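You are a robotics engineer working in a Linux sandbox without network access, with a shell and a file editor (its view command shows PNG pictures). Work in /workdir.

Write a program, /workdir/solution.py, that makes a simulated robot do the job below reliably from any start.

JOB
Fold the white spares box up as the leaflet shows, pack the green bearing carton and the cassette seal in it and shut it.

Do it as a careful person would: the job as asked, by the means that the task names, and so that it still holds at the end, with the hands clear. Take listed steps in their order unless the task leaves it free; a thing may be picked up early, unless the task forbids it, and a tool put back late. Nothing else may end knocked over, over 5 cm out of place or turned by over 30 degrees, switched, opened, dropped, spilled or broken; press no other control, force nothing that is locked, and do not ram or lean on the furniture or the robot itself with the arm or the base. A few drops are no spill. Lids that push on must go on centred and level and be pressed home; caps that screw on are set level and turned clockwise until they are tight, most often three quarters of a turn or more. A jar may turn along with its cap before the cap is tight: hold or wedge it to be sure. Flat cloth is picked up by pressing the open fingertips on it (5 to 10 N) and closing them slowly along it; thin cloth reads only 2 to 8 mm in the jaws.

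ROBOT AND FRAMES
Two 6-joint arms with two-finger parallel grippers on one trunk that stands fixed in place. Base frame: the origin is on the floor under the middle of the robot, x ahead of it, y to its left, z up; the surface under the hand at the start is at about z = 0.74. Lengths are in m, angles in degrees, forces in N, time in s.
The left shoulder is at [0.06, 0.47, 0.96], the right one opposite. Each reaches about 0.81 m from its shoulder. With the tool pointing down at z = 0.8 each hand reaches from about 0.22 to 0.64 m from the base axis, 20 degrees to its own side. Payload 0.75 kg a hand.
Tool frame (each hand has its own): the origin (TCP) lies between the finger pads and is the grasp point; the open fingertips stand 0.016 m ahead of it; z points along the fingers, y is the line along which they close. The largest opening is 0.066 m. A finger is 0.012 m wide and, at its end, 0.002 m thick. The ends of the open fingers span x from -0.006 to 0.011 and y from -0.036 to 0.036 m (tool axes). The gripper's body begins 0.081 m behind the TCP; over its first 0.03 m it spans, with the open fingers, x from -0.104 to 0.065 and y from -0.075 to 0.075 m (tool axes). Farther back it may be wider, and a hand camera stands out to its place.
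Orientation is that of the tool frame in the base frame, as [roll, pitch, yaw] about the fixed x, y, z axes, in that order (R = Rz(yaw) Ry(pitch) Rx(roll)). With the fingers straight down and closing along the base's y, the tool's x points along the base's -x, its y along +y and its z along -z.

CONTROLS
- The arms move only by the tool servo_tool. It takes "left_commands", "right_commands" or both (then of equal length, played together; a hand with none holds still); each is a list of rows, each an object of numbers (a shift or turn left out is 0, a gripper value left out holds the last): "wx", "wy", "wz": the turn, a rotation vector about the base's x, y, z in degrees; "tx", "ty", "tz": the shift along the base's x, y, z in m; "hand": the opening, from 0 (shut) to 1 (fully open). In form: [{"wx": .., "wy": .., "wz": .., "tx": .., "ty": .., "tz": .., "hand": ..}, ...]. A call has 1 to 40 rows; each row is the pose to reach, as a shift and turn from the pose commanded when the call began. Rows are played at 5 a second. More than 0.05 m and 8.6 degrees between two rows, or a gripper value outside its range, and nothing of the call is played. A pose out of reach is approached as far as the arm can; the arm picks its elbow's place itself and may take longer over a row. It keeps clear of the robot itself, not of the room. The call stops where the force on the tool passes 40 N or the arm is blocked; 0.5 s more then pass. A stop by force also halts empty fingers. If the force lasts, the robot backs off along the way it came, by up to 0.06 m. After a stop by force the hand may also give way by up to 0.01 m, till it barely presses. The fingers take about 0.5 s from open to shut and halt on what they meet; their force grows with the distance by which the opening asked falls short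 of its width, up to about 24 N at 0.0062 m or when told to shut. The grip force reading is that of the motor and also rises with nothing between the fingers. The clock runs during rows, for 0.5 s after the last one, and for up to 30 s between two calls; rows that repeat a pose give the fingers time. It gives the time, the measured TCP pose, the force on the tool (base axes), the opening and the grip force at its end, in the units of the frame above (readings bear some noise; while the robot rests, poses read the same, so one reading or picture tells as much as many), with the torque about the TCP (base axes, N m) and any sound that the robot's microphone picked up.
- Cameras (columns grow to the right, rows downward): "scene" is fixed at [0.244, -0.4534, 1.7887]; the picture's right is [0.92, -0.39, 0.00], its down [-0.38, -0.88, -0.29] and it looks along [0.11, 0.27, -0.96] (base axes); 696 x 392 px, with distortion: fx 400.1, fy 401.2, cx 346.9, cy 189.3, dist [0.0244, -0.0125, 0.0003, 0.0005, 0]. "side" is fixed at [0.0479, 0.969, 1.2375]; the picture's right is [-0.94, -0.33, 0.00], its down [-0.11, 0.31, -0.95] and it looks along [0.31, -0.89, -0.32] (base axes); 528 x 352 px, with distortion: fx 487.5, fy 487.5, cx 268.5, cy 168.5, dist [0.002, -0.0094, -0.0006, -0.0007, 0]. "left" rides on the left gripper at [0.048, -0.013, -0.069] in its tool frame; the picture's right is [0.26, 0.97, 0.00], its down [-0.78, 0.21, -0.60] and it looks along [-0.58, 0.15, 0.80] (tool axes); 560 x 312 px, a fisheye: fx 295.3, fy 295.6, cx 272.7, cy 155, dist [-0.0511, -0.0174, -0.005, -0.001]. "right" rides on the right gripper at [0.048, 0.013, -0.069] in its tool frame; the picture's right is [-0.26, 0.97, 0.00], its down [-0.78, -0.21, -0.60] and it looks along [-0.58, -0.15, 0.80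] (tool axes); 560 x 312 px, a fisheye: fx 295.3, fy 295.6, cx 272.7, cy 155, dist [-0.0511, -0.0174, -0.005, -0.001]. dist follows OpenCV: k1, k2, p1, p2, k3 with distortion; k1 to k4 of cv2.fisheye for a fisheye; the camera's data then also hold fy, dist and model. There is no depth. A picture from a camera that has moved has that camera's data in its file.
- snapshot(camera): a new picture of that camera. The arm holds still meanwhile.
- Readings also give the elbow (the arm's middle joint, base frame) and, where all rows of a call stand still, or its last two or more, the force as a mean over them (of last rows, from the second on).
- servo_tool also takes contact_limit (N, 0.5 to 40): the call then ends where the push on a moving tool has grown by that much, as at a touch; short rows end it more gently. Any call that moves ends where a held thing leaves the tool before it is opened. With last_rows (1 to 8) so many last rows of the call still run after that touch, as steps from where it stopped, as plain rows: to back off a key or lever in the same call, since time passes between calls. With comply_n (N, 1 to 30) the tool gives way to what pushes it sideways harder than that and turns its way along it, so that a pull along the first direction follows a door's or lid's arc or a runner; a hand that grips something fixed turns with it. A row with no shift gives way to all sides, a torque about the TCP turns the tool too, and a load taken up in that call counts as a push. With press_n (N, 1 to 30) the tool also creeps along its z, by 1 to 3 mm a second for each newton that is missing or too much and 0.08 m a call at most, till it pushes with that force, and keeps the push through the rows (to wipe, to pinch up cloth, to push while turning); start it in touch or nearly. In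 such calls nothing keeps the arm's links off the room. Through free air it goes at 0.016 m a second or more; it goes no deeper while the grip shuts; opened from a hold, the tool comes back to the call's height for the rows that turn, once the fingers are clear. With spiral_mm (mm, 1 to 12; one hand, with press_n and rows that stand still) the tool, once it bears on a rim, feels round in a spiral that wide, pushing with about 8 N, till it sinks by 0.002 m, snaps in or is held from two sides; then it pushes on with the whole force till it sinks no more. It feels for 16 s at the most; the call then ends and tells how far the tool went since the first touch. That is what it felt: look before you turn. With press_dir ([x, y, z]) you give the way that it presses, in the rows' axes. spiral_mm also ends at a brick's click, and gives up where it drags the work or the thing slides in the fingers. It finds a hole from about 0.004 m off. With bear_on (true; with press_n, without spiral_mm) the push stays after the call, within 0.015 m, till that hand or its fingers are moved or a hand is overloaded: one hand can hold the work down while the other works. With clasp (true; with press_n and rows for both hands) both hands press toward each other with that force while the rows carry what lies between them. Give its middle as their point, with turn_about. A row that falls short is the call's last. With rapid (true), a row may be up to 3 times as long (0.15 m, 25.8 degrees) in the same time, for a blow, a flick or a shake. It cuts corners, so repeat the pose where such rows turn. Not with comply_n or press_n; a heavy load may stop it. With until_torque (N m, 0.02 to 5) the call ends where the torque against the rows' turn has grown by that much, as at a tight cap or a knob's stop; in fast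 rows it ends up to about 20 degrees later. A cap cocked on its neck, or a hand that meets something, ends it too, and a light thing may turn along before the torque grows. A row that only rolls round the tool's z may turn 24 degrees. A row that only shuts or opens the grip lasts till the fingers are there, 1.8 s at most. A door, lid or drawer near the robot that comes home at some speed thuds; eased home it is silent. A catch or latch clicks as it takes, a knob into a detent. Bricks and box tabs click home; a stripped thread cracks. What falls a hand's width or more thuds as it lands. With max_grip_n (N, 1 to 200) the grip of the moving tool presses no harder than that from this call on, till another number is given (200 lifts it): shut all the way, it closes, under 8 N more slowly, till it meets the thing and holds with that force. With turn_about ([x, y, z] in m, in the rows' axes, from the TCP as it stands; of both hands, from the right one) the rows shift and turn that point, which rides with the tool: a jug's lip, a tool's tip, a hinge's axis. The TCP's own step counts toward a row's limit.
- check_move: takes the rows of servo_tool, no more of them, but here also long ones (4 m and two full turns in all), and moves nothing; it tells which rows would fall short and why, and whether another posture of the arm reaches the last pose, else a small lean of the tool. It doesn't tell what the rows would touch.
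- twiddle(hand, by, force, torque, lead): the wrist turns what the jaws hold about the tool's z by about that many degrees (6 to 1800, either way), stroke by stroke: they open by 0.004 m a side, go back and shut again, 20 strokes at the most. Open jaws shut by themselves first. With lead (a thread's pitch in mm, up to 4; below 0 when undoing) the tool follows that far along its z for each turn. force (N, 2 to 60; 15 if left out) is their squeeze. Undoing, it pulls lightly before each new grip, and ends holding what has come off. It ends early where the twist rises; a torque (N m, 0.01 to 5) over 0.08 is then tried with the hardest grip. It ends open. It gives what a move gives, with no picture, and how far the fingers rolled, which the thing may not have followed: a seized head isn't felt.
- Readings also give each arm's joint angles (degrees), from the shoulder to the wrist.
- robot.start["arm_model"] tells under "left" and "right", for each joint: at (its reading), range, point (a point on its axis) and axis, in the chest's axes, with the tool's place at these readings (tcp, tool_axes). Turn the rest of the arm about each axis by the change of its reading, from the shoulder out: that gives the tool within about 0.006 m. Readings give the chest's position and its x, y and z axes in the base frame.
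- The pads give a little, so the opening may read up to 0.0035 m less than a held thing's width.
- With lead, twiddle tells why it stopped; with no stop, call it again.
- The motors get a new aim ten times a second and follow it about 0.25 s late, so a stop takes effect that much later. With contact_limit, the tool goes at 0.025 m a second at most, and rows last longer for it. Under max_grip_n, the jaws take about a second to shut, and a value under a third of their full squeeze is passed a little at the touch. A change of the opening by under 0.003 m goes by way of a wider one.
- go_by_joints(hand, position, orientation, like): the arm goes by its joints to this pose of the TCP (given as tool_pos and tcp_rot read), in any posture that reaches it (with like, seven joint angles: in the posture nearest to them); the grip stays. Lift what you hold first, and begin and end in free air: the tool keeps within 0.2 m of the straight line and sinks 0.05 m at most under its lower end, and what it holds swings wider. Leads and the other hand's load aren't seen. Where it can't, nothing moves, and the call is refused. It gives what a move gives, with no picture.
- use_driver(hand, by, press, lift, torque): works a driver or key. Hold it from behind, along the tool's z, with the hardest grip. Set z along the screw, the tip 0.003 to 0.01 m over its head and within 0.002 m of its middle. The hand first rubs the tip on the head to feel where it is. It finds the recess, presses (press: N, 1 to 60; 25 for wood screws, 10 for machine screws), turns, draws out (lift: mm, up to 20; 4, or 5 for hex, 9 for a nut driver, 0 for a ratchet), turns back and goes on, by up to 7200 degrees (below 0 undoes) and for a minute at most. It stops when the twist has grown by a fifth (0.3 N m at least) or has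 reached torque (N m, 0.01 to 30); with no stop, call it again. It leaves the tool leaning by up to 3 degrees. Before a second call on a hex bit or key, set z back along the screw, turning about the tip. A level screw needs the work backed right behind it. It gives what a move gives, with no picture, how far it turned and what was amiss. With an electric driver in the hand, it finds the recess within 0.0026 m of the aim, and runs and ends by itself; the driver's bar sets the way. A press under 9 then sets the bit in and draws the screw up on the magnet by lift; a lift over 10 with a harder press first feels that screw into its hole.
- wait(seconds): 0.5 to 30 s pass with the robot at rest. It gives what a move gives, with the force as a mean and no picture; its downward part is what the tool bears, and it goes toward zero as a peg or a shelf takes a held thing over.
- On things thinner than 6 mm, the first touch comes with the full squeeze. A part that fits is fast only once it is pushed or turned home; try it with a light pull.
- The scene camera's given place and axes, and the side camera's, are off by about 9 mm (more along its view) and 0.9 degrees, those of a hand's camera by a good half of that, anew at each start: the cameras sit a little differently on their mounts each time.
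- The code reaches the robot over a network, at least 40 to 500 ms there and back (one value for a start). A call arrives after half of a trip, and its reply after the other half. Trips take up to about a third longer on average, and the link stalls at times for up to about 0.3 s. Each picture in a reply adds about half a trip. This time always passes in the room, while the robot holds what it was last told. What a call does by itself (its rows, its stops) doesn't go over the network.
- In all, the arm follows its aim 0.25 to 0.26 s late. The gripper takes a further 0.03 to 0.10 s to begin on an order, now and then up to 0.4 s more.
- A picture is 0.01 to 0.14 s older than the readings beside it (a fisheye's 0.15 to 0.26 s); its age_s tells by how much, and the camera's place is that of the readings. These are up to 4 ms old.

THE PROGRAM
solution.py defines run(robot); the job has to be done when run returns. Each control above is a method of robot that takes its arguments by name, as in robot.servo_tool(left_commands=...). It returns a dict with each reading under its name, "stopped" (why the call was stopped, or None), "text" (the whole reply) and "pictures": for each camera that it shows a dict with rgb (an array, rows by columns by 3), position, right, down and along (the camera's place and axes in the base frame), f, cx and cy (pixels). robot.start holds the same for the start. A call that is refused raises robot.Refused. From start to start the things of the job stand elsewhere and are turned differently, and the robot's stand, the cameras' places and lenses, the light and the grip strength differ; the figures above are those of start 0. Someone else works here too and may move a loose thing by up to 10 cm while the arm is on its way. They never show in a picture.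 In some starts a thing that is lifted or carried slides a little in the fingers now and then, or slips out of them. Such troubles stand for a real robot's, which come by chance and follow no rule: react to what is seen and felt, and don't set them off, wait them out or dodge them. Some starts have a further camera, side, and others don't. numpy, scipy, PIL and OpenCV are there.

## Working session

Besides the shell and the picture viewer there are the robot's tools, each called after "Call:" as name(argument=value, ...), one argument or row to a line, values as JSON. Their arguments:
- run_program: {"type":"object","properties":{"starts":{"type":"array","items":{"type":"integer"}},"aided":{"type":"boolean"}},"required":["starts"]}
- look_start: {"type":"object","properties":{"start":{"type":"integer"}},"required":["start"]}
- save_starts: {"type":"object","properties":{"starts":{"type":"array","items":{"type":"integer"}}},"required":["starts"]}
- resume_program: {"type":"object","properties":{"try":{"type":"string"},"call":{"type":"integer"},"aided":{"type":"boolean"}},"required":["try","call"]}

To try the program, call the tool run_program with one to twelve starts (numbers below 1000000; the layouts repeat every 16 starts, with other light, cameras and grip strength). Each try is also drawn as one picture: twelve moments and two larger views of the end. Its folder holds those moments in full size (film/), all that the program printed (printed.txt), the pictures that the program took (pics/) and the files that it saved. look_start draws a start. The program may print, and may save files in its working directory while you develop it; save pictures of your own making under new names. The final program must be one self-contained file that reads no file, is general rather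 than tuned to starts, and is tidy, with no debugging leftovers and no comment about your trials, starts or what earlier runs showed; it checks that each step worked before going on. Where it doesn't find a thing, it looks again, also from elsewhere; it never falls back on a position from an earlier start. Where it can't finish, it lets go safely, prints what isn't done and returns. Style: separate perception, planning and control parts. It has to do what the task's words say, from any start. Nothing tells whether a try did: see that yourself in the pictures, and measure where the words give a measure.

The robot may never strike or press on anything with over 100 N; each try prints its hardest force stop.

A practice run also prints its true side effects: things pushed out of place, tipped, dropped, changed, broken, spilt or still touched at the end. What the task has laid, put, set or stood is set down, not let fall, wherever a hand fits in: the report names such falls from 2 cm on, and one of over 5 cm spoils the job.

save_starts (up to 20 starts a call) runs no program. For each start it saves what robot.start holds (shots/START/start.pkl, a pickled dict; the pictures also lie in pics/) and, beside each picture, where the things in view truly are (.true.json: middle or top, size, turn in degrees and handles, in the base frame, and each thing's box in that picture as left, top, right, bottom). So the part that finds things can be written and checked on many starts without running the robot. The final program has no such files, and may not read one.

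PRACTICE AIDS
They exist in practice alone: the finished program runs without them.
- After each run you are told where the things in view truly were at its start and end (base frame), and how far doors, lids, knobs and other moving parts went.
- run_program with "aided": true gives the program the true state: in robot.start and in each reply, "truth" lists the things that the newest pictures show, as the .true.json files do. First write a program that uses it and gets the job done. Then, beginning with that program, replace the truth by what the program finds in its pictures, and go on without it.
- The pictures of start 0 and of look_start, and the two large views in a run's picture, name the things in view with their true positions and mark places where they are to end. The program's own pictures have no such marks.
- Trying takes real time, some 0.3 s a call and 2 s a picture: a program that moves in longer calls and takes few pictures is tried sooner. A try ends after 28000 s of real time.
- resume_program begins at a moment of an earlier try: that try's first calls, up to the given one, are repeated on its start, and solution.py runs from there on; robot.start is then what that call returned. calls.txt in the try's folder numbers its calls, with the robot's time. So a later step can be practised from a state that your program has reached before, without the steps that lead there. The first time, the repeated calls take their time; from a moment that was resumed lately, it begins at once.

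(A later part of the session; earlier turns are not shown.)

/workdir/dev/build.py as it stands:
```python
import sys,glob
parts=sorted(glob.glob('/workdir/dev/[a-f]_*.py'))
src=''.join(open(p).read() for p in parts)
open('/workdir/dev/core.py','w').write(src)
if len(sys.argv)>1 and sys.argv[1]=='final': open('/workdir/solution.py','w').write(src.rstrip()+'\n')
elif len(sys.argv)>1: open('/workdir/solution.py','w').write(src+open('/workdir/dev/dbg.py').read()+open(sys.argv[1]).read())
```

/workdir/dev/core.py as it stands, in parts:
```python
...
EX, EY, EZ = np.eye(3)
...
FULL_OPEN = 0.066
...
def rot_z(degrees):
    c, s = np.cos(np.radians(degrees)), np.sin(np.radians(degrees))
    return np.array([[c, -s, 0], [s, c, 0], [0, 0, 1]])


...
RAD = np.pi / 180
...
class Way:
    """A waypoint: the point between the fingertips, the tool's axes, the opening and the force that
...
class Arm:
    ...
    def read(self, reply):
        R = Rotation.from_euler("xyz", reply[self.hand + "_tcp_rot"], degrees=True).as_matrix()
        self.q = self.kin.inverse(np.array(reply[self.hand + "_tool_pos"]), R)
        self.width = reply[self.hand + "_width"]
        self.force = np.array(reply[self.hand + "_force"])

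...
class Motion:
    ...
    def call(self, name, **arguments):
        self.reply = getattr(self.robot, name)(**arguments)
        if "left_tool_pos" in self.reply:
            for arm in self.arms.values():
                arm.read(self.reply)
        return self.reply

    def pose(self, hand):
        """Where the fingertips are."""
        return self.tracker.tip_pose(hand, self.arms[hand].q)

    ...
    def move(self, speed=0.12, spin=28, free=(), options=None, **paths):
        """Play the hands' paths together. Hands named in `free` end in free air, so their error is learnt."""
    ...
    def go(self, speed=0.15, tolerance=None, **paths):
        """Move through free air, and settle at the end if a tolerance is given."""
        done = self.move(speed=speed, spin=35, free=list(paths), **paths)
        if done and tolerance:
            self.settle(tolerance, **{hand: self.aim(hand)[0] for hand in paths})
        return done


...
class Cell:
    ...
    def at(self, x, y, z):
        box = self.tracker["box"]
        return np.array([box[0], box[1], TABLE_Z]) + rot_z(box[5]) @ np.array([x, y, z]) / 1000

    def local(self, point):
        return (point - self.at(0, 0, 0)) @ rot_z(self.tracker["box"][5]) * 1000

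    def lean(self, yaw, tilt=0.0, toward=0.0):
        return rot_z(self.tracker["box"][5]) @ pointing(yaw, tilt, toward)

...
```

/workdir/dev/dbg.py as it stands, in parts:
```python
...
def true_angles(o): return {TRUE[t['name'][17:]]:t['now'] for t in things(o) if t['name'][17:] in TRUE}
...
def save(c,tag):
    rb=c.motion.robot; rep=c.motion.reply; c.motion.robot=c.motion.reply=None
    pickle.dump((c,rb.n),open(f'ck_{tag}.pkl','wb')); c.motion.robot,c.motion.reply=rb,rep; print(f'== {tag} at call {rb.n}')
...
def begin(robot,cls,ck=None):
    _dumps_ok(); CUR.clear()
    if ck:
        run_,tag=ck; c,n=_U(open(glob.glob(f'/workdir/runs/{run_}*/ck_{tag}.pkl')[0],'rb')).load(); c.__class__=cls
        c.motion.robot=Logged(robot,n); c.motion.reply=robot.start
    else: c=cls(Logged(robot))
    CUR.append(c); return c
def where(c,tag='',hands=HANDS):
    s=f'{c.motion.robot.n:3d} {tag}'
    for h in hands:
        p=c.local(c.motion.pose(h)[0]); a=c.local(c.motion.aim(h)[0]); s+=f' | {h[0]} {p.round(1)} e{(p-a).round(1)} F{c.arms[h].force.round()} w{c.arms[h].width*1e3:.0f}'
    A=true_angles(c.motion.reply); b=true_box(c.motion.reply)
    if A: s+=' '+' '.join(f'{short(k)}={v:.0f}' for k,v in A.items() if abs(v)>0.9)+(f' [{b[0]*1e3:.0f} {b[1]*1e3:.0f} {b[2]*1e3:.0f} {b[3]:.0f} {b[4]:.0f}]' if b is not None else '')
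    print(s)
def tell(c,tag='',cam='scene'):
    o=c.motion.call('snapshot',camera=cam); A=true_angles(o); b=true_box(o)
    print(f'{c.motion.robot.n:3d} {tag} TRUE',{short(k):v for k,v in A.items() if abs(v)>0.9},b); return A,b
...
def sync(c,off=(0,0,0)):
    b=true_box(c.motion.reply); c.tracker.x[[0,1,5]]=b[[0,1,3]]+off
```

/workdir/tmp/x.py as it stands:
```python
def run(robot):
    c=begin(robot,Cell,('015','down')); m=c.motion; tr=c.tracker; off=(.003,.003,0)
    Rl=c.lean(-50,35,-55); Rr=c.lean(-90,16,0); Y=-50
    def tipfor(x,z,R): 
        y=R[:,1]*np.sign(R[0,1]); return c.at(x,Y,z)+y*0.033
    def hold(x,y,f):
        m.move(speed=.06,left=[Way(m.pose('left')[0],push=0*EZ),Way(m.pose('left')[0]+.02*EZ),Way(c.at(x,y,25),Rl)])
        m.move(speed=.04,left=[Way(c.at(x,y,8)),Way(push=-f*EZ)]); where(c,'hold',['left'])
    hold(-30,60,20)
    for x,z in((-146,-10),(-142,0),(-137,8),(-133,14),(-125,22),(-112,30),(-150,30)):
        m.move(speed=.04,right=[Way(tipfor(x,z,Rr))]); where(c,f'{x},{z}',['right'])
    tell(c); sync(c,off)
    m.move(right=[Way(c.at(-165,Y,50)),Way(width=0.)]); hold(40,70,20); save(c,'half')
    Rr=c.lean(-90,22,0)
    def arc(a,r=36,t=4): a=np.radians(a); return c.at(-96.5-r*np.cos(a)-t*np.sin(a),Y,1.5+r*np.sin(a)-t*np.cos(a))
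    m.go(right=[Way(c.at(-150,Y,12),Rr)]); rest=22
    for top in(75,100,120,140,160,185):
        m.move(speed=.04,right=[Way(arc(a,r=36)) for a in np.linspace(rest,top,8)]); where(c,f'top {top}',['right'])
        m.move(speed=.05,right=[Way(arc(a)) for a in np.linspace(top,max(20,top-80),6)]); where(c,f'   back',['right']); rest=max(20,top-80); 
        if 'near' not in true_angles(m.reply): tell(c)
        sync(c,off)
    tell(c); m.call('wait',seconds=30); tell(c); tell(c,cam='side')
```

Call:
resume_program(
  try="015_start12",
  call=11,
  aided=true,
)

```text
start 12: the program crashed; ended at 48 s after 13 calls; force stops 0; side effects: none; picture: runs/016_start12/film.png
truly, at the start (base frame, m): white spares box middle [0.446, -0.098, 0.741], turned -178.0 degrees; green bearing carton middle [0.545, 0.205, 0.754], turned 103.0 degrees; white spares box inside top [0.446, -0.1, 0.743], turned -178.0 degrees; cassette seal middle [0.45, 0.188, 0.752], turned -80.0 degrees; white spares box right side middle [0.325, -0.102, 0.741], turned to 0.0 degrees (shut 90.0, open 0.0); white spares box right back ear middle [0.329, -0.228, 0.741], turned to 0.0 degrees (shut 90.0, open 0.0); white spares box back wall middle [0.45, -0.225, 0.741], turned to -0.0 degrees (shut 90.0, open 0.0); white spares box inner wall middle [0.441, 0.085, 0.741], turned to 0.0 degrees (shut 90.0, open 0.0); blue order tray middle [0.497, 0.196, 0.746], turned 100.0 degrees; white spares box wall top middle [0.442, 0.057, 0.741], turned to -0.0 degrees (shut 90.0, open 0.0); white spares box front wall middle [0.442, 0.028, 0.741], turned to -0.0 degrees (shut 90.0, open 0.0); white spares box right front ear middle [0.321, 0.025, 0.741], turned to -0.0 degrees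 (shut 90.0, open 0.0); white spares box left side middle [0.568, -0.094, 0.741], turned to 0.0 degrees (shut 90.0, open 0.0); white spares box left back ear middle [0.572, -0.221, 0.741], turned to 0.0 degrees (shut 90.0, open 0.0); white spares box right lid wing middle [0.343, -0.353, 0.741], turned to 0.0 degrees (shut 90.0, open 0.0); white spares box lid middle [0.454, -0.346, 0.741], turned to 0.0 degrees (shut 90.0, open 0.0)
truly, at the end (base frame, m): white spares box middle [0.446, -0.098, 0.741], turned -178.0 degrees; green bearing carton middle [0.545, 0.205, 0.754], turned 103.0 degrees; white spares box inside top [0.446, -0.1, 0.743], turned -178.0 degrees; cassette seal middle [0.45, 0.188, 0.752], turned -80.0 degrees; white spares box inner wall middle [0.441, 0.085, 0.741], turned to 0.0 degrees (shut 90.0, open 0.0); white spares box wall top middle [0.442, 0.057, 0.741], turned to -0.0 degrees (shut 90.0, open 0.0); white spares box front wall middle [0.442, 0.028, 0.741], turned to -0.0 degrees (shut 90.0, open 0.0); white spares box right front ear middle [0.321, 0.025, 0.741], turned to -0.0 degrees (shut 90.0, open 0.0); blue order tray middle [0.497, 0.196, 0.746], turned 100.0 degrees; white spares box left front ear middle [0.564, 0.033, 0.741], turned to -0.0 degrees (shut 90.0, open 0.0); white spares box right side middle [0.325, -0.102, 0.741], turned to 0.0 degrees (shut 90.0, open 0.0); white spares box left side middle [0.568, -0.094, 0.741], turned to 0.0 degrees (shut 90.0, open 0.0); white spares box back wall middle [0.45, -0.225, 0.741], turned to -0.0 degrees (shut 90.0, open 0.0); white spares box right back ear middle [0.329, -0.228, 0.741], turned to 0.0 degrees (shut 90.0, open 0.0); white spares box left back ear middle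 [0.572, -0.221, 0.741], turned to 0.0 degrees (shut 90.0, open 0.0); white spares box right lid wing middle [0.343, -0.353, 0.741], turned to 0.0 degrees (shut 90.0, open 0.0)
truly, parts that move: white spares box right side turns from 90 (shut) to 0 (open) degrees: 0 at the start, 0 to 0 on the way, 0 at the end; white spares box right back ear turns from 90 (shut) to 0 (open) degrees: 0 at the start, 0 to 0 on the way, 0 at the end; white spares box back wall turns from 90 (shut) to 0 (open) degrees: -0 at the start, -0 to -0 on the way, -0 at the end; white spares box inner wall turns from 90 (shut) to 0 (open) degrees: 0 at the start, 0 to 0 on the way, 0 at the end; white spares box wall top turns from 90 (shut) to 0 (open) degrees: -0 at the start, -0 to -0 on the way, -0 at the end; white spares box front wall turns from 90 (shut) to 0 (open) degrees: -0 at the start, -0 to -0 on the way, -0 at the end; white spares box right front ear turns from 90 (shut) to 0 (open) degrees: -0 at the start, -0 to -0 on the way, -0 at the end; white spares box left side turns from 90 (shut) to 0 (open) degrees: 0 at the start, 0 to 0 on the way, 0 at the end
 29 hold | l [-89.6 186.2 154.7] e[-59.6 126.2 146.7] F[ 1. -1.  3.] w0  [446 -98 741 2 0]
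 30 -146,-10 | r [-181.5 -453.3  248.4] e[ -67.2 -403.3  249.3] F[-5.  2. -2.] w66  [446 -98 741 2 0]
 31 -142,0 | r [-172.5 -451.4  268.6] e[ -62.2 -401.4  259.5] F[-5.  2. -4.] w66  [446 -98 741 2 0]
 32 -137,8 | r [-167.4 -451.3  277.4] e[ -62.2 -401.3  260.3] F[-5.  2. -4.] w66  [446 -98 741 2 0]
 33 -133,14 | r [-164.5 -451.3  282.8] e[ -63.2 -401.3  259.7] F[-5.  2. -5.] w66  [446 -98 741 2 0]
 34 -125,22 | r [-156.4 -451.9  291.5] e[ -63.1 -401.9  260.4] F[-6.  1. -4.] w66  [446 -98 741 2 0]
 35 -112,30 | r [-143.5 -451.   299.3] e[ -63.2 -401.   260.2] F[-5.  2. -5.] w66  [446 -98 741 2 0]
 36 -150,30 | r [-181.3 -455.5  296.1] e[ -63.1 -405.5  257. ] F[ 5. -1.  2.] w66  [446 -98 741 2 0]
 37  TRUE {} [ 0.446 -0.098  0.741  2.     0.   ]
 40 hold | l [-19.5 199.3 149.7] e[-59.5 129.3 141.7] F[ 1. -0.  2.] w0  [446 -98 741 2 0]
== half at call 40
Traceback (most recent call last):
  File "solution.py", line 913, in run
    m.go(right=[Way(c.at(-150,Y,12),Rr)]); rest=22
    ~~~~^^^^^^^^^^^^^^^^^^^^^^^^^^^^^^^^^
  File "solution.py", line 754, in go
    done = self.move(speed=speed, spin=35, free=list(paths), **paths)
  File "solution.py", line 703, in move
    raise GiveUp(f"the {hand} hand cannot reach {np.round(tip, 3)}")
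solx.GiveUp: the right hand cannot reach [ 0.293 -0.15   0.771]
```

```bash
cd /workdir; cat runs/015_start12/calls.txt | head -40
```

```text
1 3.4 s servo_tool
2 3.5 s snapshot
3 7.5 s servo_tool
4 7.6 s snapshot
5 10.3 s servo_tool
6 10.4 s snapshot
7 14.3 s servo_tool
8 14.4 s snapshot
9 18.1 s servo_tool
10 21.7 s servo_tool
11 21.8 s snapshot
12 24.1 s servo_tool
13 24.2 s snapshot
14 27.9 s servo_tool
15 28.0 s snapshot
16 31.9 s servo_tool
17 32.0 s snapshot
18 35.1 s servo_tool
19 40.5 s servo_tool
20 41.4 s servo_tool
21 42.2 s servo_tool
22 43.0 s servo_tool
23 45.4 s servo_tool
24 45.4 s snapshot
25 47.3 s servo_tool
26 47.4 s snapshot
27 47.5 s snapshot
28 48.3 s servo_tool
29 49.1 s servo_tool
30 49.9 s servo_tool
31 50.7 s servo_tool
32 51.5 s servo_tool
33 52.2 s servo_tool
34 53.0 s servo_tool
35 53.8 s servo_tool
36 54.8 s servo_tool
37 55.8 s servo_tool
38 57.0 s servo_tool
39 58.0 s servo_tool
40 59.6 s servo_tool
```

```bash
cd /workdir; sed -i 's/Rr=c.lean(-90,22,0)/Rr=c.lean(-65,18,0)/' tmp/x.py; python dev/build.py tmp/x.py
```

```text
(no output)
```

Call:
resume_program(
  try="015_start12",
  call=27,
  aided=true,
)

```text
start 12: the program ran to its end; ended at 136 s after 30 calls; force stops 0; side effects: spares box is still touched; picture: runs/017_start12/film.png
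truly, at the start (base frame, m): white spares box middle [0.446, -0.098, 0.741], turned -178.0 degrees; green bearing carton middle [0.545, 0.205, 0.754], turned 103.0 degrees; white spares box inside top [0.446, -0.1, 0.743], turned -178.0 degrees; cassette seal middle [0.45, 0.188, 0.752], turned -80.0 degrees; white spares box right side middle [0.325, -0.102, 0.741], turned to 0.0 degrees (shut 90.0, open 0.0); white spares box right back ear middle [0.329, -0.228, 0.741], turned to 0.0 degrees (shut 90.0, open 0.0); white spares box back wall middle [0.45, -0.225, 0.741], turned to -0.0 degrees (shut 90.0, open 0.0); white spares box inner wall middle [0.441, 0.085, 0.741], turned to 0.0 degrees (shut 90.0, open 0.0); blue order tray middle [0.497, 0.196, 0.746], turned 100.0 degrees; white spares box wall top middle [0.442, 0.057, 0.741], turned to -0.0 degrees (shut 90.0, open 0.0); white spares box front wall middle [0.442, 0.028, 0.741], turned to -0.0 degrees (shut 90.0, open 0.0); white spares box right front ear middle [0.321, 0.025, 0.741], turned to -0.0 degrees (shut 90.0, open 0.0); white spares box left side middle [0.568, -0.094, 0.741], turned to 0.0 degrees (shut 90.0, open 0.0); white spares box left back ear middle [0.572, -0.221, 0.741], turned to 0.0 degrees (shut 90.0, open 0.0); white spares box right lid wing middle [0.343, -0.353, 0.741], turned to 0.0 degrees (shut 90.0, open 0.0); white spares box lid middle [0.454, -0.346, 0.741], turned to 0.0 degrees (shut 90.0, open 0.0)
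truly, at the end (base frame, m): white spares box middle [0.443, -0.082, 0.741], turned -174.0 degrees; green bearing carton middle [0.545, 0.205, 0.754], turned 103.0 degrees; white spares box inside top [0.443, -0.083, 0.743], turned -174.0 degrees; cassette seal middle [0.45, 0.188, 0.752], turned -80.0 degrees; white spares box front wall middle [0.43, 0.044, 0.742], turned to 0.2 degrees (shut 90.0, open 0.0); white spares box right side middle [0.322, -0.094, 0.745], turned to 7.3 degrees (shut 90.0, open 0.0); white spares box wall top middle [0.427, 0.073, 0.742], turned to -0.0 degrees (shut 90.0, open 0.0); white spares box right back ear middle [0.336, -0.22, 0.745], turned to 0.1 degrees (shut 90.0, open 0.0); white spares box left front ear middle [0.55, 0.058, 0.742], turned to 0.0 degrees (shut 90.0, open 0.0); white spares box left side middle [0.564, -0.069, 0.742], turned to 0.2 degrees (shut 90.0, open 0.0); white spares box inner wall middle [0.424, 0.1, 0.742], turned to -0.0 degrees (shut 90.0, open 0.0); white spares box back wall middle [0.456, -0.208, 0.741], turned to 0.0 degrees (shut 90.0, open 0.0); white spares box right front ear middle [0.309, 0.032, 0.745], turned to 0.0 degrees (shut 90.0, open 0.0); blue order tray middle [0.497, 0.196, 0.746], turned 100.0 degrees; white spares box right lid wing middle [0.359, -0.344, 0.742], turned to 0.0 degrees (shut 90.0, open 0.0); white spares box left back ear middle [0.577, -0.194, 0.742], turned to 0.2 degrees (shut 90.0, open 0.0)
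truly, parts that move: white spares box right side turns from 90 (shut) to 0 (open) degrees: 0 at the start, 0 to 26 on the way, 7.3 at the end; white spares box right back ear turns from 90 (shut) to 0 (open) degrees: 0 at the start, 0 to 0.2 on the way, 0.1 at the end; white spares box back wall turns from 90 (shut) to 0 (open) degrees: -0 at the start, -0 to -0 on the way, 0 at the end; white spares box inner wall turns from 90 (shut) to 0 (open) degrees: 0 at the start, 0 to 0 on the way, -0 at the end; white spares box wall top turns from 90 (shut) to 0 (open) degrees: -0 at the start, -0 to -0 on the way, -0 at the end; white spares box front wall turns from 90 (shut) to 0 (open) degrees: -0 at the start, -0 to 0.2 on the way, 0.2 at the end; white spares box right front ear turns from 90 (shut) to 0 (open) degrees: -0 at the start, -0 to -0 on the way, 0 at the end; white spares box left side turns from 90 (shut) to 0 (open) degrees: 0 at the start, 0 to 0.2 on the way, 0.2 at the end
 29 hold | l [-31.1  59.    9.5] e[-1.1 -1.   1.5] F[ 5. -7. 23.] w0  [438 -91 741 2 0]
 30 -146,-10 | r [-113.9  -50.7   -1. ] e[ 0.4 -0.7 -0.1] F[-3. -6.  3.] w66  [438 -91 741 2 0]
 31 -142,0 | r [-111.5  -50.1    7.4] e[-1.2 -0.1 -1.7] F[-2. -1. -8.] w66 near=1 [438 -91 741 2 0]
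 32 -137,8 | r [-111.3  -49.6   12.3] e[-6.1  0.4 -4.8] F[ -4.  -2. -10.] w66 near=7 [438 -91 741 2 0]
 33 -133,14 | r [-110.9  -49.4   15.7] e[-9.6  0.6 -7.4] F[ -6.  -2. -10.] w66 near=11 [438 -91 741 2 0]
 34 -125,22 | r [-108.4  -49.2   21.2] e[-15.1   0.8  -9.9] F[ -8.  -3. -11.] w66 near=17 [439 -90 741 3 0]
 35 -112,30 | r [-97.  -50.9  28.2] e[-16.7  -0.9 -10.9] F[-10.  -5.  -9.] w66 near=26 [445 -85 741 6 0]
 36 -150,30 | r [-117.6  -49.8   39.6] e[0.7 0.2 0.5] F[ 4.  7. -4.] w66 near=7 [445 -84 741 6 0]
 37  TRUE {'near': 7.4} [ 0.445 -0.084  0.741  6.     0.   ]
 40 hold | l [42.4 72.7  9.2] e[2.4 2.7 1.2] F[ 9. -8. 22.] w0 near=7 [444 -83 741 6 0]
== half at call 40
 42 top 75 | r [-109.   -47.9   35.9] e[0.7 2.1 0.6] F[-1. -2. -4.] w0 near=7 [444 -83 741 6 0]
 43    back | r [-130.1  -48.3   12. ] e[1.6 1.7 2. ] F[1. 2. 2.] w0 near=7 [444 -83 741 6 0]
 44 top 100 | r [-92.5 -48.3  39.5] e[1.6 1.7 1.8] F[-5. -7.  2.] w0 near=7 [444 -83 741 6 0]
 45    back | r [-130.6  -48.4   11.1] e[1.1 1.6 1.1] F[1. 2. 4.] w0 near=7 [444 -82 741 6 0]
 46 top 120 | r [-80.2 -49.1  37.2] e[1.7 0.9 2.6] F[-4. -6.  1.] w0 near=7 [444 -82 741 6 0]
 47    back | r [-125.7  -46.9   23. ] e[0.9 3.1 1.4] F[1. 1. 3.] w0 near=7 [444 -82 741 6 0]
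 48 top 140 | r [-71.2 -47.   29.7] e[0.3 3.  2. ] F[-6. -6.  2.] w0 near=7 [444 -82 741 6 0]
 49    back | r [-117.2  -47.8   32.6] e[0.8 2.2 1.9] F[ 4.  7. -5.] w0 near=7 [444 -82 741 6 0]
 50 top 160 | r [-62.1 -48.3  19.1] e[2.  1.7 1.6] F[-5. -5.  3.] w0 near=7 [443 -82 741 6 0]
 51    back | r [-105.4  -48.    38.3] e[1.3 2.  2. ] F[ 5.  7. -3.] w0 near=7 [443 -82 741 6 0]
 52 top 185 | r [-59.3 -47.1   4.9] e[0.9 2.9 2.5] F[-3. -4.  4.] w0 near=7 [443 -82 741 6 0]
 53    back | r [-90.2 -49.2  38.5] e[0.8 0.8 1.2] F[ 5.  7. -5.] w0 near=7 [443 -82 741 6 0]
 54  TRUE {'near': 7.3} [ 0.443 -0.082  0.741  6.     0.   ]
 56  TRUE {'near': 7.3} [ 0.443 -0.082  0.741  6.     0.   ]
 57  TRUE {'near': 7.3} [ 0.443 -0.082  0.741  6.     0.   ]
```

```bash
cd /workdir; cat > tmp/x.py <<'E'
def run(robot):
    c=begin(robot,Cell,('015','down')); m=c.motion; tr=c.tracker; off=(.003,.003,0)
    Rl=c.lean(-50,35,-55); Rr=c.lean(-90,16,0); Y=-55
    def tipfor(x,z,R=Rr): 
        y=R[:,1]*np.sign(R[0,1]); return c.at(x,Y,z)+y*0.033
    def arc(a,d=12,b=21):
        r=np.radians(a); u=np.array([-np.cos(r),np.sin(r)]); n=np.array([-np.sin(r),-np.cos(r)]); E=np.array([-96.5,1.4])+50*u+1.4*n
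        return tipfor(*(E-d*(u if a>90-b else np.array([-np.sin(np.radians(b)),np.cos(np.radians(b))]))))
    def hold(x,y,f):
        m.move(speed=.06,left=[Way(m.pose('left')[0],push=0*EZ),Way(m.pose('left')[0]+.02*EZ),Way(c.at(x,y,25),Rl)])
        m.move(speed=.04,left=[Way(c.at(x,y,8)),Way(push=-f*EZ)]); where(c,'hold',['left'])
    hold(-10,70,22); rest=0
    for top in(15,45,70,90,110,130,150,170,195):
        if top==90: hold(50,70,22)
        m.move(speed=.05,right=[Way(arc(a)) for a in np.linspace(rest,top,8)]); where(c,f'top {top}',['right'])
        rest=max(-3,top*.55-25)
        m.move(speed=.07,right=[Way(arc(a)) for a in np.linspace(top,rest,8)]); where(c,f'   back',['right'])
        if 'near' not in true_angles(m.reply): tell(c)
        sync(c,off)
    tell(c); m.call('wait',seconds=30); tell(c); tell(c,cam='side')
E
python dev/build.py tmp/x.py
```

```text
(no output)
```

Call:
resume_program(
  try="015_start12",
  call=27,
  aided=true,
)

```text
start 12: the program ran to its end; ended at 135 s after 26 calls; force stops 1, the hardest at 45 N; side effects: spares box is still touched; picture: runs/018_start12/film.png
truly, at the start (base frame, m): white spares box middle [0.446, -0.098, 0.741], turned -178.0 degrees; green bearing carton middle [0.545, 0.205, 0.754], turned 103.0 degrees; white spares box inside top [0.446, -0.1, 0.743], turned -178.0 degrees; cassette seal middle [0.45, 0.188, 0.752], turned -80.0 degrees; white spares box right side middle [0.325, -0.102, 0.741], turned to 0.0 degrees (shut 90.0, open 0.0); white spares box right back ear middle [0.329, -0.228, 0.741], turned to 0.0 degrees (shut 90.0, open 0.0); white spares box back wall middle [0.45, -0.225, 0.741], turned to -0.0 degrees (shut 90.0, open 0.0);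 white spares box inner wall middle [0.441, 0.085, 0.741], turned to 0.0 degrees (shut 90.0, open 0.0); blue order tray middle [0.497, 0.196, 0.746], turned 100.0 degrees; white spares box wall top middle [0.442, 0.057, 0.741], turned to -0.0 degrees (shut 90.0, open 0.0); white spares box front wall middle [0.442, 0.028, 0.741], turned to -0.0 degrees (shut 90.0, open 0.0); white spares box right front ear middle [0.321, 0.025, 0.741], turned to -0.0 degrees (shut 90.0, open 0.0); white spares box left side middle [0.568, -0.094, 0.741], turned to 0.0 degrees (shut 90.0, open 0.0); white spares box left back ear middle [0.572, -0.221, 0.741], turned to 0.0 degrees (shut 90.0, open 0.0); white spares box right lid wing middle [0.343, -0.353, 0.741], turned to 0.0 degrees (shut 90.0, open 0.0); white spares box lid middle [0.454, -0.346, 0.741], turned to 0.0 degrees (shut 90.0, open 0.0)
truly, at the end (base frame, m): white spares box middle [0.446, -0.077, 0.741], turned -174.0 degrees; green bearing carton middle [0.545, 0.206, 0.754], turned 102.0 degrees; white spares box inside top [0.447, -0.079, 0.743], turned -174.0 degrees; cassette seal middle [0.45, 0.19, 0.752], turned -81.0 degrees; white spares box right side middle [0.349, -0.086, 0.767], turned to 87.9 degrees (shut 90.0, open 0.0); white spares box right back ear middle [0.344, -0.208, 0.766], turned to -38.2 degrees (shut 90.0, open 0.0); white spares box front wall middle [0.434, 0.049, 0.742], turned to 0.4 degrees (shut 90.0, open 0.0); white spares box left front ear middle [0.555, 0.062, 0.742], turned to 0.2 degrees (shut 90.0, open 0.0); white spares box left side middle [0.568, -0.065, 0.742], turned to 0.3 degrees (shut 90.0, open 0.0); white spares box wall top middle [0.431, 0.078, 0.742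], turned to 0.0 degrees (shut 90.0, open 0.0); white spares box back wall middle [0.459, -0.203, 0.741], turned to 0.0 degrees (shut 90.0, open 0.0); white spares box inner wall middle [0.428, 0.105, 0.742], turned to 0.0 degrees (shut 90.0, open 0.0); white spares box right front ear middle [0.32, 0.032, 0.766], turned to -38.1 degrees (shut 90.0, open 0.0); white spares box right lid wing middle [0.36, -0.338, 0.742], turned to 0.0 degrees (shut 90.0, open 0.0); white spares box left back ear middle [0.58, -0.19, 0.742], turned to 0.1 degrees (shut 90.0, open 0.0); blue order tray middle [0.498, 0.198, 0.746], turned 99.0 degrees
truly, parts that move: white spares box right side turns from 90 (shut) to 0 (open) degrees: 0 at the start, 0 to 159.2 on the way, 87.9 at the end; white spares box right back ear turns from 90 (shut) to 0 (open) degrees: 0 at the start, -75.6 to 0.2 on the way, -38.2 at the end; white spares box back wall turns from 90 (shut) to 0 (open) degrees: -0 at the start, -0 to 0.2 on the way, 0 at the end; white spares box inner wall turns from 90 (shut) to 0 (open) degrees: 0 at the start, 0 to 0 on the way, 0 at the end; white spares box wall top turns from 90 (shut) to 0 (open) degrees: -0 at the start, -0 to -0 on the way, 0 at the end; white spares box front wall turns from 90 (shut) to 0 (open) degrees: -0 at the start, -0 to 0.5 on the way, 0.4 at the end; white spares box right front ear turns from 90 (shut) to 0 (open) degrees: -0 at the start, -75.6 to -0 on the way, -38.1 at the end; white spares box left side turns from 90 (shut) to 0 (open) degrees: 0 at the start, 0 to 0.3 on the way, 0.3 at the end
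4.8   -5.2] e[-1.   0.2 -0.5] F[-3. -4.  4.] w66  [438 -89 741 2 0]
 32 top 45 | r [-109.4  -53.9   24.6] e[-12.5   1.1  -9.1] F[ -6.  -2. -10.] w66 near=19 [438 -89 741 2 0]
 33    back | r [-110.8  -53.6    9.5] e[-0.3  1.4 11.9] F[-11. -10.  35.] w66 near=4 [438 -89 741 3 0]
 34 top 70 | r [-95.8 -54.2  36.6] e[-16.8   1.4  -9.1] F[-13.  -7.  -3.] w66 near=39 [442 -86 741 4 0]
 35    back | r [-108.6  -55.4   10.2] e[0.9 0.2 0.6] F[0. 1. 6.] w66 near=17 [442 -86 741 4 0]
 37 hold | l [52.3 72.2  9.1] e[2.3 2.2 1.1] F[ 5. -6. 26.] w0 near=16 [440 -83 741 5 0]
 38 top 90 | r [-76.  -53.   45.4] e[-9.8  3.1 -3.1] F[-11.  -8.   2.] w66 near=74 [440 -82 741 5 0]
 39    back | r [-105.3  -56.7   18.6] e[ 1.3 -0.6 -0.1] F[2. 1. 3.] w66 near=36 [440 -82 741 5 0]
 40 top 110 | r [-61.5 -52.5  45.7] e[-8.3  4.1 -1. ] F[-11.  -8.   3.] w66 near=96 [440 -82 741 5 0]
 41    back | r [-102.1  -56.8   26.7] e[-0.1 -0.1 -0.5] F[2. 2. 3.] w66 near=47 [440 -82 741 5 0]
 42 top 130 | r [-46.4 -52.7  40.2] e[-4.9  4.  -0.3] F[-10.  -8.   5.] w66 near=124 [440 -82 741 5 0]
 43    back | r [-94.7 -55.6  35.7] e[1.3 1.1 1.1] F[1. 1. 2.] w66 near=62 [440 -82 741 5 0]
 44 top 150 | r [-37.1 -51.7  34.7] e[-4.4  5.   4. ] F[-12.  -9.  15.] w66 near=140 nbe=-9 nfe=-9 [440 -82 741 5 0]
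 45    back | r [-88.2 -57.2  40.6] e[ 0.4 -0.6 -0.1] F[ 6.  7. -4.] w66 near=72 nbe=-2 nfe=-2 [440 -82 741 5 0]
 46 top 170 | r [-32.7 -53.2  31.1] e[-5.1  3.4 12.6] F[-19. -16.  29.] w66 near=148 nbe=-29 nfe=-29 [440 -81 741 5 0]
 47    back | r [-80.4 -56.4  46.4] e[-0.2  0.3  1.1] F[ 6.  7. -4.] w66 near=80 nbe=-23 nfe=-23 [440 -81 741 5 0]
   ! 48 stopped in row 15 (right hand): the force on the tool passed its limit at 45 N (the readings are from after the stop); the commanded pose is now the measured one ['stops so far: 1, the hardest at 45 N', 'stopped in row 15 (right hand): the force on the tool passed its limit at 45 N (the readings are from after the stop); the commanded pose is now the measured one']
 48 top 195 | r [-29.7 -50.8  25.6] e[0. 0. 0.] F[-4. -3.  7.] w66 near=159 nbe=-76 nfe=-76 [441 -80 741 5 0]
 49    back | r [-72.1 -56.7  43.7] e[-0.8 -0.1 -4.3] F[ 6.  8. -4.] w66 near=88 nbe=-38 nfe=-38 [446 -77 741 6 0]
 50  TRUE {'near': 88.0, 'nbe': -38.2, 'nfe': -38.2} [ 0.446 -0.077  0.741  6.     0.   ]
 52  TRUE {'near': 87.9, 'nbe': -38.2, 'nfe': -38.1} [ 0.446 -0.077  0.741  6.     0.   ]
 53  TRUE {'near': 87.9, 'nbe': -38.2, 'nfe': -38.1} [ 0.446 -0.077  0.741  6.     0.   ]
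```

```bash
cd /workdir; python - <<'E'
s=open('tmp/x.py').read()
i=s.index("    hold(-10,70,22)")
s=s[:i]+"""    hold(-10,70,22); rest=0
    m.move(speed=.05,right=[Way(arc(a)) for a in np.linspace(0,75,12)]); where(c,'75',['right'])
    m.move(speed=.07,right=[Way(arc(a)) for a in np.linspace(75,20,6)]); where(c,'back',['right'])
    hold(50,70,22); rest=20; sync(c,off)
    for k,(top,w) in enumerate(((134,0),(134,0),(134,10),(134,90),(134,0))):
        m.move(speed=.06,right=[Way(arc(a)) for a in np.linspace(rest,top,10)]); where(c,f'top {top}',['right'])
        for _ in range(-(-w//30)): m.call('wait',seconds=min(w,30)); where(c,f'held',['right'])
        rest=50
        m.move(speed=.07,right=[Way(arc(a)) for a in np.linspace(top,rest,8)]); where(c,f'   back',['right'])
    tell(c); m.call('wait',seconds=30); tell(c); tell(c,cam='side'); save(c,'near')
"""
open('tmp/x.py','w').write(s)
E
python dev/build.py tmp/x.py
```

```text
(no output)
```

Call:
resume_program(
  try="015_start12",
  call=27,
  aided=true,
)

```text
start 12: the program ran to its end; ended at 222 s after 24 calls; force stops 0; side effects: spares box is still touched; picture: runs/019_start12/film.png
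truly, at the start (base frame, m): white spares box middle [0.446, -0.098, 0.741], turned -178.0 degrees; green bearing carton middle [0.545, 0.205, 0.754], turned 103.0 degrees; white spares box inside top [0.446, -0.1, 0.743], turned -178.0 degrees; cassette seal middle [0.45, 0.188, 0.752], turned -80.0 degrees; white spares box right side middle [0.325, -0.102, 0.741], turned to 0.0 degrees (shut 90.0, open 0.0); white spares box right back ear middle [0.329, -0.228, 0.741], turned to 0.0 degrees (shut 90.0, open 0.0); white spares box back wall middle [0.45, -0.225, 0.741], turned to -0.0 degrees (shut 90.0, open 0.0); white spares box inner wall middle [0.441, 0.085, 0.741], turned to 0.0 degrees (shut 90.0, open 0.0); blue order tray middle [0.497, 0.196, 0.746], turned 100.0 degrees; white spares box wall top middle [0.442, 0.057, 0.741], turned to -0.0 degrees (shut 90.0, open 0.0); white spares box front wall middle [0.442, 0.028, 0.741], turned to -0.0 degrees (shut 90.0, open 0.0); white spares box right front ear middle [0.321, 0.025, 0.741], turned to -0.0 degrees (shut 90.0, open 0.0); white spares box left side middle [0.568, -0.094, 0.741], turned to 0.0 degrees (shut 90.0, open 0.0); white spares box left back ear middle [0.572, -0.221, 0.741], turned to 0.0 degrees (shut 90.0, open 0.0); white spares box right lid wing middle [0.343, -0.353, 0.741], turned to 0.0 degrees (shut 90.0, open 0.0); white spares box lid middle [0.454, -0.346, 0.741], turned to 0.0 degrees (shut 90.0, open 0.0)
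truly, at the end (base frame, m): white spares box middle [0.441, -0.08, 0.741], turned -175.0 degrees; green bearing carton middle [0.545, 0.205, 0.754], turned 103.0 degrees; white spares box inside top [0.441, -0.082, 0.743], turned -175.0 degrees; cassette seal middle [0.45, 0.188, 0.752], turned -80.0 degrees; white spares box right side middle [0.339, -0.09, 0.766], turned to 77.8 degrees (shut 90.0, open 0.0); white spares box right back ear middle [0.351, -0.215, 0.766], turned to 0.1 degrees (shut 90.0, open 0.0); white spares box front wall middle [0.428, 0.046, 0.742], turned to 0.1 degrees (shut 90.0, open 0.0); white spares box left side middle [0.562, -0.068, 0.742], turned to 0.3 degrees (shut 90.0, open 0.0); white spares box left front ear middle [0.549, 0.058, 0.742], turned to 0.0 degrees (shut 90.0, open 0.0); white spares box wall top middle [0.426, 0.074, 0.742], turned to -0.0 degrees (shut 90.0, open 0.0); white spares box inner wall middle [0.423, 0.102, 0.742], turned to -0.0 degrees (shut 90.0, open 0.0); white spares box back wall middle [0.453, -0.206, 0.741], turned to 0.0 degrees (shut 90.0, open 0.0); white spares box right front ear middle [0.327, 0.037, 0.766], turned to 0.0 degrees (shut 90.0, open 0.0); white spares box right lid wing middle [0.353, -0.341, 0.742], turned to 0.0 degrees (shut 90.0, open 0.0); white spares box left back ear middle [0.574, -0.194, 0.742], turned to 0.0 degrees (shut 90.0, open 0.0); blue order tray middle [0.497, 0.196, 0.746], turned 100.0 degrees
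truly, parts that move: white spares box right side turns from 90 (shut) to 0 (open) degrees: 0 at the start, 0 to 131 on the way, 77.8 at the end; white spares box right back ear turns from 90 (shut) to 0 (open) degrees: 0 at the start, 0 to 0.2 on the way, 0.1 at the end; white spares box back wall turns from 90 (shut) to 0 (open) degrees: -0 at the start, -0 to -0 on the way, 0 at the end; white spares box inner wall turns from 90 (shut) to 0 (open) degrees: 0 at the start, 0 to 0 on the way, -0 at the end; white spares box wall top turns from 90 (shut) to 0 (open) degrees: -0 at the start, -0 to -0 on the way, -0 at the end; white spares box front wall turns from 90 (shut) to 0 (open) degrees: -0 at the start, -0 to 0.2 on the way, 0.1 at the end; white spares box right front ear turns from 90 (shut) to 0 (open) degrees: -0 at the start, -0 to -0 on the way, 0 at the end; white spares box left side turns from 90 (shut) to 0 (open) degrees: 0 at the start, 0 to 0.3 on the way, 0.3 at the end
 29 hold | l [-8.2 71.4  9.4] e[1.8 1.4 1.4] F[ 5. -6. 26.] w0  [438 -90 741 2 0]
 30 75 | r [-93.1 -53.3  38.1] e[-17.2   1.7  -8.7] F[-14.  -9.   2.] w66 near=40 [443 -86 741 5 0]
 31 back | r [-106.2  -55.4   16.1] e[ 1.7 -0.4  1.1] F[1. 1. 3.] w66 near=17 [443 -86 741 5 0]
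 33 hold | l [51.4 71.4  9.1] e[1.4 1.4 1.1] F[ 8. -9. 24.] w0 near=17 [440 -83 741 5 0]
 34 top 134 | r [-46.4 -50.   39.2] e[-6.9  6.7  0.4] F[-11.  -7.   3.] w66 near=122 [441 -83 741 5 0]
 35    back | r [-93.3 -56.7  36. ] e[ 0.4 -0.  -0.7] F[ 5.  7. -3.] w66 near=61 [441 -82 741 5 0]
 36 top 134 | r [-43.7 -53.1  40.2] e[-4.3  3.6  1.4] F[-9. -7.  5.] w66 near=126 [441 -82 741 5 0]
 37    back | r [-93.9 -57.1  37. ] e[-0.1 -0.4  0.4] F[ 5.  7. -3.] w66 near=66 [441 -82 741 5 0]
 38 top 134 | r [-42.9 -52.8  39. ] e[-3.5  3.8  0.2] F[-7. -6.  5.] w66 near=128 [441 -82 741 5 0]
 39 held | r [-42.  -52.7  38.6] e[-2.6  4.  -0.2] F[-6. -4.  4.] w66 near=129 [441 -82 741 5 0]
 40    back | r [-92.9 -57.2  36.2] e[ 0.9 -0.5 -0.5] F[ 4.  5. -2.] w66 near=76 [441 -82 741 5 0]
 41 top 134 | r [-42.2 -53.6  40.6] e[-2.7  3.   1.8] F[-7. -6.  5.] w66 near=127 [441 -82 741 5 0]
 42 held | r [-40.2 -53.1  39.6] e[-0.8  3.6  0.8] F[-4. -2.  3.] w66 near=130 [441 -81 741 5 0]
 43 held | r [-39.7 -52.8  39.3] e[-0.2  3.9  0.5] F[-3. -2.  3.] w66 near=131 [441 -80 741 5 0]
 44 held | r [-39.7 -52.7  39.1] e[-0.2  4.   0.3] F[-2. -1.  2.] w66 near=131 [441 -80 741 5 0]
 45    back | r [-93.7 -56.1  36.7] e[0.1 0.5 0. ] F[ 5.  5. -3.] w66 near=78 [441 -80 741 5 0]
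 46 top 134 | r [-43.8 -52.9  38.5] e[-4.3  3.8 -0.3] F[-8. -6.  4.] w66 near=126 [441 -80 741 5 0]
 47    back | r [-93.1 -56.1  37. ] e[0.7 0.6 0.3] F[ 4.  5. -2.] w66 near=78 [441 -80 741 5 0]
 48  TRUE {'near': 77.8} [ 0.441 -0.08   0.741  5.     0.   ]
 50  TRUE {'near': 77.8} [ 0.441 -0.08   0.741  5.     0.   ]
 51  TRUE {'near': 77.8} [ 0.441 -0.08   0.741  5.     0.   ]
== near at call 51
```

```bash
cd /workdir; cat > tmp/x.py <<'E'
def run(robot):
    c=begin(robot,Cell,('011','cal')); m=c.motion; tr=c.tracker
    tell(c); Y=-20; off=(0,-.002,-.3)
    def pose(xi,z,phi,w):
        R=c.lean(90,phi,0); y=R[:,1]*np.sign(R[0,1]); return c.at(xi,Y,z)+y*w/2,R
    m.go(right=[Way(*pose(85,100,-2.5,.066),FULL_OPEN)])
    for grip,push,p0,spin in((9,14,-3,20),(12,18,-3,20),(12,18,-4.5,20),(18,21,-4,20),(24,21,-4,25),(7,10,-4,10)):
        m.go(right=[Way(*pose(84,15,p0,.066),FULL_OPEN)],tolerance=.001)
        m.move(speed=.04,right=[Way(*pose(84,2,p0,.066)),Way(push=-push*EZ)])
        m.move(speed=.04,options=dict(max_grip_n=grip),right=[Way(*pose(84,2,p0,.061),width=0.)]+[Way()]*5); where(c,f'pinch {grip} {push} {p0} g{m.reply["right_grasp_force"]}',['right'])
        for phi in(2,6,12):
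            w=c.arms['right'].width
            if w<.05: break
            m.move(speed=.04,spin=spin,right=[Way(*pose(85,2,phi,w))]); where(c,f'   {phi} g{m.reply["right_grasp_force"]}',['right'])
        w=c.arms['right'].width
        if w>.05: break
        m.move(speed=.04,right=[Way(m.pose('right')[0],push=0*EZ),Way(m.pose('right')[0]+.02*EZ)])
        m.move(options=dict(max_grip_n=200),right=[Way(width=FULL_OPEN)]); tell(c); sync(c,off)
    tell(c,cam='right'); tell(c)
E
python dev/build.py tmp/x.py
```

```text
(no output)
```

Call:
resume_program(
  try="011_start7",
  call=16,
  aided=true,
)

```text
start 7: the program ran to its end; ended at 94 s after 36 calls; force stops 0; side effects: spares box is still touched; spares box left side is still touched; picture: runs/020_start7/film.png
truly, at the start (base frame, m): white spares box middle [0.389, -0.094, 0.741], turned 180.0 degrees; green bearing carton middle [0.58, 0.174, 0.754], turned 51.0 degrees; white spares box inside top [0.389, -0.096, 0.743], turned 180.0 degrees; cassette seal middle [0.509, 0.238, 0.752], turned -132.0 degrees; teal t-shirt middle [0.423, 0.552, 0.794], its own corners (two of the hem, then the upper outer ends) [[0.483, 0.559, 0.746], [0.472, 0.585, 0.745], [0.504, 0.553, 0.758], [0.461, 0.648, 0.783]], the middle of its top edge [0.403, 0.602, 0.848], 10% lying open; white spares box right side middle [0.267, -0.093, 0.741], turned to 0.0 degrees (shut 90.0, open 0.0); white spares box right back ear middle [0.267, -0.219, 0.741], turned to 0.0 degrees (shut 90.0, open 0.0); white spares box back wall middle [0.388, -0.221, 0.741], turned to -0.0 degrees (shut 90.0, open 0.0); white spares box right front ear middle [0.269, 0.034, 0.741], turned to -0.0 degrees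 (shut 90.0, open 0.0); white spares box front wall middle [0.39, 0.033, 0.741], turned to -0.0 degrees (shut 90.0, open 0.0); white spares box left side middle [0.511, -0.095, 0.741], turned to 0.0 degrees (shut 90.0, open 0.0); white spares box left back ear middle [0.51, -0.221, 0.741], turned to 0.0 degrees (shut 90.0, open 0.0); white spares box right lid wing middle [0.275, -0.345, 0.741], turned to 0.0 degrees (shut 90.0, open 0.0); white spares box lid middle [0.387, -0.342, 0.741], turned to 0.0 degrees (shut 90.0, open 0.0); grey laundry tote middle [0.53, 0.54, 0.782], turned 180.0 degrees; white spares box wall top middle [0.39, 0.061, 0.741], turned to -0.0 degrees (shut 90.0, open 0.0)
truly, at the end (base frame, m): white spares box middle [0.391, -0.095, 0.741], turned 175.0 degrees; green bearing carton middle [0.58, 0.174, 0.754], turned 51.0 degrees; white spares box inside top [0.391, -0.096, 0.743], turned 175.0 degrees; cassette seal middle [0.509, 0.238, 0.752], turned -132.0 degrees; white spares box left side middle [0.512, -0.104, 0.748], turned to 14.8 degrees (shut 90.0, open 0.0); white spares box left back ear middle [0.501, -0.23, 0.748], turned to 0.1 degrees (shut 90.0, open 0.0); white spares box left front ear middle [0.521, 0.023, 0.748], turned to -0.0 degrees (shut 90.0, open 0.0); white spares box back wall middle [0.381, -0.221, 0.741], turned to 0.1 degrees (shut 90.0, open 0.0); white spares box front wall middle [0.401, 0.032, 0.742], turned to 0.0 degrees (shut 90.0, open 0.0); white spares box wall top middle [0.403, 0.06, 0.742], turned to 0.0 degrees (shut 90.0, open 0.0); white spares box inner wall middle [0.405, 0.088, 0.742], turned to 0.0 degrees (shut 90.0, open 0.0); white spares box left lid wing middle [0.483, -0.354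, 0.742], turned to 0.0 degrees (shut 90.0, open 0.0); white spares box right side middle [0.27, -0.085, 0.742], turned to 0.2 degrees (shut 90.0, open 0.0); box leaflet middle [0.746, -0.161, 0.873], turned -89.0 degrees; white spares box lid middle [0.372, -0.342, 0.742], turned to -0.0 degrees (shut 90.0, open 0.0); white spares box right back ear middle [0.26, -0.211, 0.742], turned to 0.0 degrees (shut 90.0, open 0.0)
truly, parts that move: white spares box right side turns from 90 (shut) to 0 (open) degrees: 0 at the start, 0 to 0.2 on the way, 0.2 at the end; white spares box right back ear turns from 90 (shut) to 0 (open) degrees: 0 at the start, 0 to 0 on the way, 0 at the end; white spares box back wall turns from 90 (shut) to 0 (open) degrees: -0 at the start, -0 to 0.1 on the way, 0.1 at the end; white spares box right front ear turns from 90 (shut) to 0 (open) degrees: -0 at the start, -0 to -0 on the way, -0 at the end; white spares box front wall turns from 90 (shut) to 0 (open) degrees: -0 at the start, -0 to 0.1 on the way, 0 at the end; white spares box left side turns from 90 (shut) to 0 (open) degrees: 0 at the start, 0 to 14.8 on the way, 14.8 at the end; white spares box left back ear turns from 90 (shut) to 0 (open) degrees: 0 at the start, 0 to 0.1 on the way, 0.1 at the end; white spares box right lid wing turns from 90 (shut) to 0 (open) degrees: 0 at the start, 0 to 0 on the way, 0 at the end
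 17  TRUE {} [ 0.389 -0.094  0.741  0.     0.   ]
 25 pinch 9 14 -3 g4.6 | r [114.2 -21.5   2.8] e[-0.2 -1.5  2.4] F[-1.  0.  2.] w54  [387 -96 741 -1 0]
 26    2 g9.4 | r [112.6 -23.3   5.1] e[ 0.3 -3.3  2.1] F[14. 10.  7.] w53 far=5 [385 -96 741 -1 0]
 27    6 g9.2 | r [111.3 -24.2   6.5] e[-0.  -4.2  1.7] F[11.  8.  9.] w53 far=9 [384 -97 741 -2 0]
 28    12 g0.4 | r [104.9 -24.    7. ] e[-5.9 -4.  -0.5] F[ 2.  2. 10.] w37  [385 -96 741 -2 0]
 31  TRUE {} [ 0.39  -0.095  0.741 -2.     0.   ]
 38 pinch 12 18 -3 g9.5 | r [114.4 -20.8   2.6] e[-0.  -0.8  2.2] F[10.  8. 14.] w60  [390 -95 741 -2 0]
 39    2 g10.0 | r [114.3 -20.8   5.1] e[-0.5 -0.8  2.1] F[12.  9. 12.] w59 far=6 [390 -95 741 -2 0]
 40    6 g9.6 | r [113.9 -21.    6.7] e[-0.5 -1.   1.6] F[ 5.  2. 12.] w59 far=10 [390 -95 741 -2 0]
 41    12 g0.2 | r [105.3 -21.8   7.2] e[-8.5 -1.8 -1. ] F[ 2.  2. 17.] w42  [389 -95 741 -2 0]
 44  TRUE {} [ 0.396 -0.093  0.741 -3.     0.   ]
 47 pinch 12 18 -4.5 g8.9 | r [117.1 -20.9   2.7] e[ 2.7 -0.9  3.1] F[ 2.  1. 11.] w56  [397 -94 741 -3 0]
 48    2 g9.5 | r [115.2 -22.9   4.7] e[ 2.3 -2.9  1.8] F[13.  9. 10.] w54 far=6 [394 -95 741 -3 0]
 49    6 g9.5 | r [112.7 -24.3   6.4] e[ 0.8 -4.3  1.5] F[12.  6. 12.] w54 far=9 [392 -95 741 -4 0]
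 50    12 g9.4 | r [111.1 -25.1   8.7] e[-0.3 -5.1  1.1] F[12.  8. 12.] w54 far=15 [391 -95 741 -4 0]
 51  TRUE {'far': 14.8} [ 0.391 -0.095  0.741 -4.     0.   ]
 52  TRUE {'far': 14.8} [ 0.391 -0.095  0.741 -4.     0.   ]
```

```bash
cd /workdir; cat >> dev/dbg.py <<'E'
def auto(fn,cls,ck=None):
    def run(robot):
        c=begin(robot,cls,ck)
        try: fn(c)
        except GiveUp as e: print('GIVEUP',e)
        finally: save(c,'end')
    return run
E
cat > tmp/x.py <<'E'
def main(c):
    m=c.motion; tr=c.tracker; H='right'; arm=c.arms[H]
    tell(c); off=(0,-.002,-.3)
    c0=np.array([96.5,-20,0]); bear=0; n=rot_z(bear)@EX; L=50; yaw=90
    def pose(a,phi,w,z=2.7):
        return c.at(*(c0-a*n+EZ*z+w/2*(np.cos(phi*RAD)*n+np.sin(phi*RAD)*EZ))),c.lean(yaw,phi,bear)
    def tips():
        t,R=m.pose(H); y=R[:,1]*np.sign(R[:,1]@(c.at(*n)-c.at(0,0,0))); w=arm.width
        P=[c.local(t+s*y*w/2)-c0 for s in(-1,1)]; return np.array([[p@n,p[2]] for p in P])
    def st(tag): print('    ',tips().round(1).ravel(),f'g{m.reply[H+"_grasp_force"]}',end=' '); where(c,tag,[H])
    def mv(*ways,**o): return m.move(speed=.05,spin=20,options=o,**{H:list(ways)})
    a=12
    m.go(right=[Way(*pose(a,-7,66,100),FULL_OPEN),Way(*pose(a,-7,66,18))],tolerance=.0015)
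    mv(Way(*pose(a,-7,66,7)),Way(push=-14*EZ)); st('outer'); zo=tips()[1,1]
    mv(Way(*pose(a,2,66,2))); st('inner'); zi=tips()[0,1]
    level=np.degrees(np.arcsin((zo-zi)/66)); print('level',level)
    def release(phi,w):
        mv(Way(*pose(a,phi,66,zi),width=FULL_OPEN,push=-4*EZ),Way(),max_grip_n=200); st('open')
    for lift,hold in((7,10),(14,10),(40,10)):
        mv(Way(*pose(a,level-1.2,66,zi),push=-18*EZ)); st('down')
        mv(Way(*pose(a,level-1.2,61.5,zi),width=0.),*[Way()]*5,max_grip_n=11); st('pinch')
        for phi in np.linspace(level,level+lift,2+lift//8)[1:]:
            w=arm.width*1e3
            if w<40: break
            mv(Way(*pose(a,phi,w,zi))); st(f'phi {phi:.0f}')
        m.call('wait',seconds=hold); st('held')
        release(phi,w)
    tell(c,cam='right'); save(c,'three')
    mv(Way(*pose(a,level,66,zi+8),push=0*EZ)); tell(c); sync(c,off); a=17
    mv(Way(*pose(a,10,66,zi+8))); mv(Way(*pose(a,10,66,zi),push=-18*EZ)); st('down')
    mv(Way(*pose(a,10,60,zi),width=0.),*[Way()]*4,max_grip_n=12); st('pinch')
    for phi in(16,22,28,34,40,46):
        mv(Way(*pose(a,phi,arm.width*1e3,zi+1))); st(f'phi {phi:.0f}')
    for g in(16,20,24):
        mv(Way(*pose(a,46,arm.width*1e3,zi+1)),Way(),max_grip_n=g); st(f'g {g}')
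    tell(c,cam='right'); m.call('wait',seconds=12); st('held'); release(46,0); tell(c)
run=auto(main,Cell,('011','cal'))
E
python dev/build.py tmp/x.py
```

```text
(no output)
```

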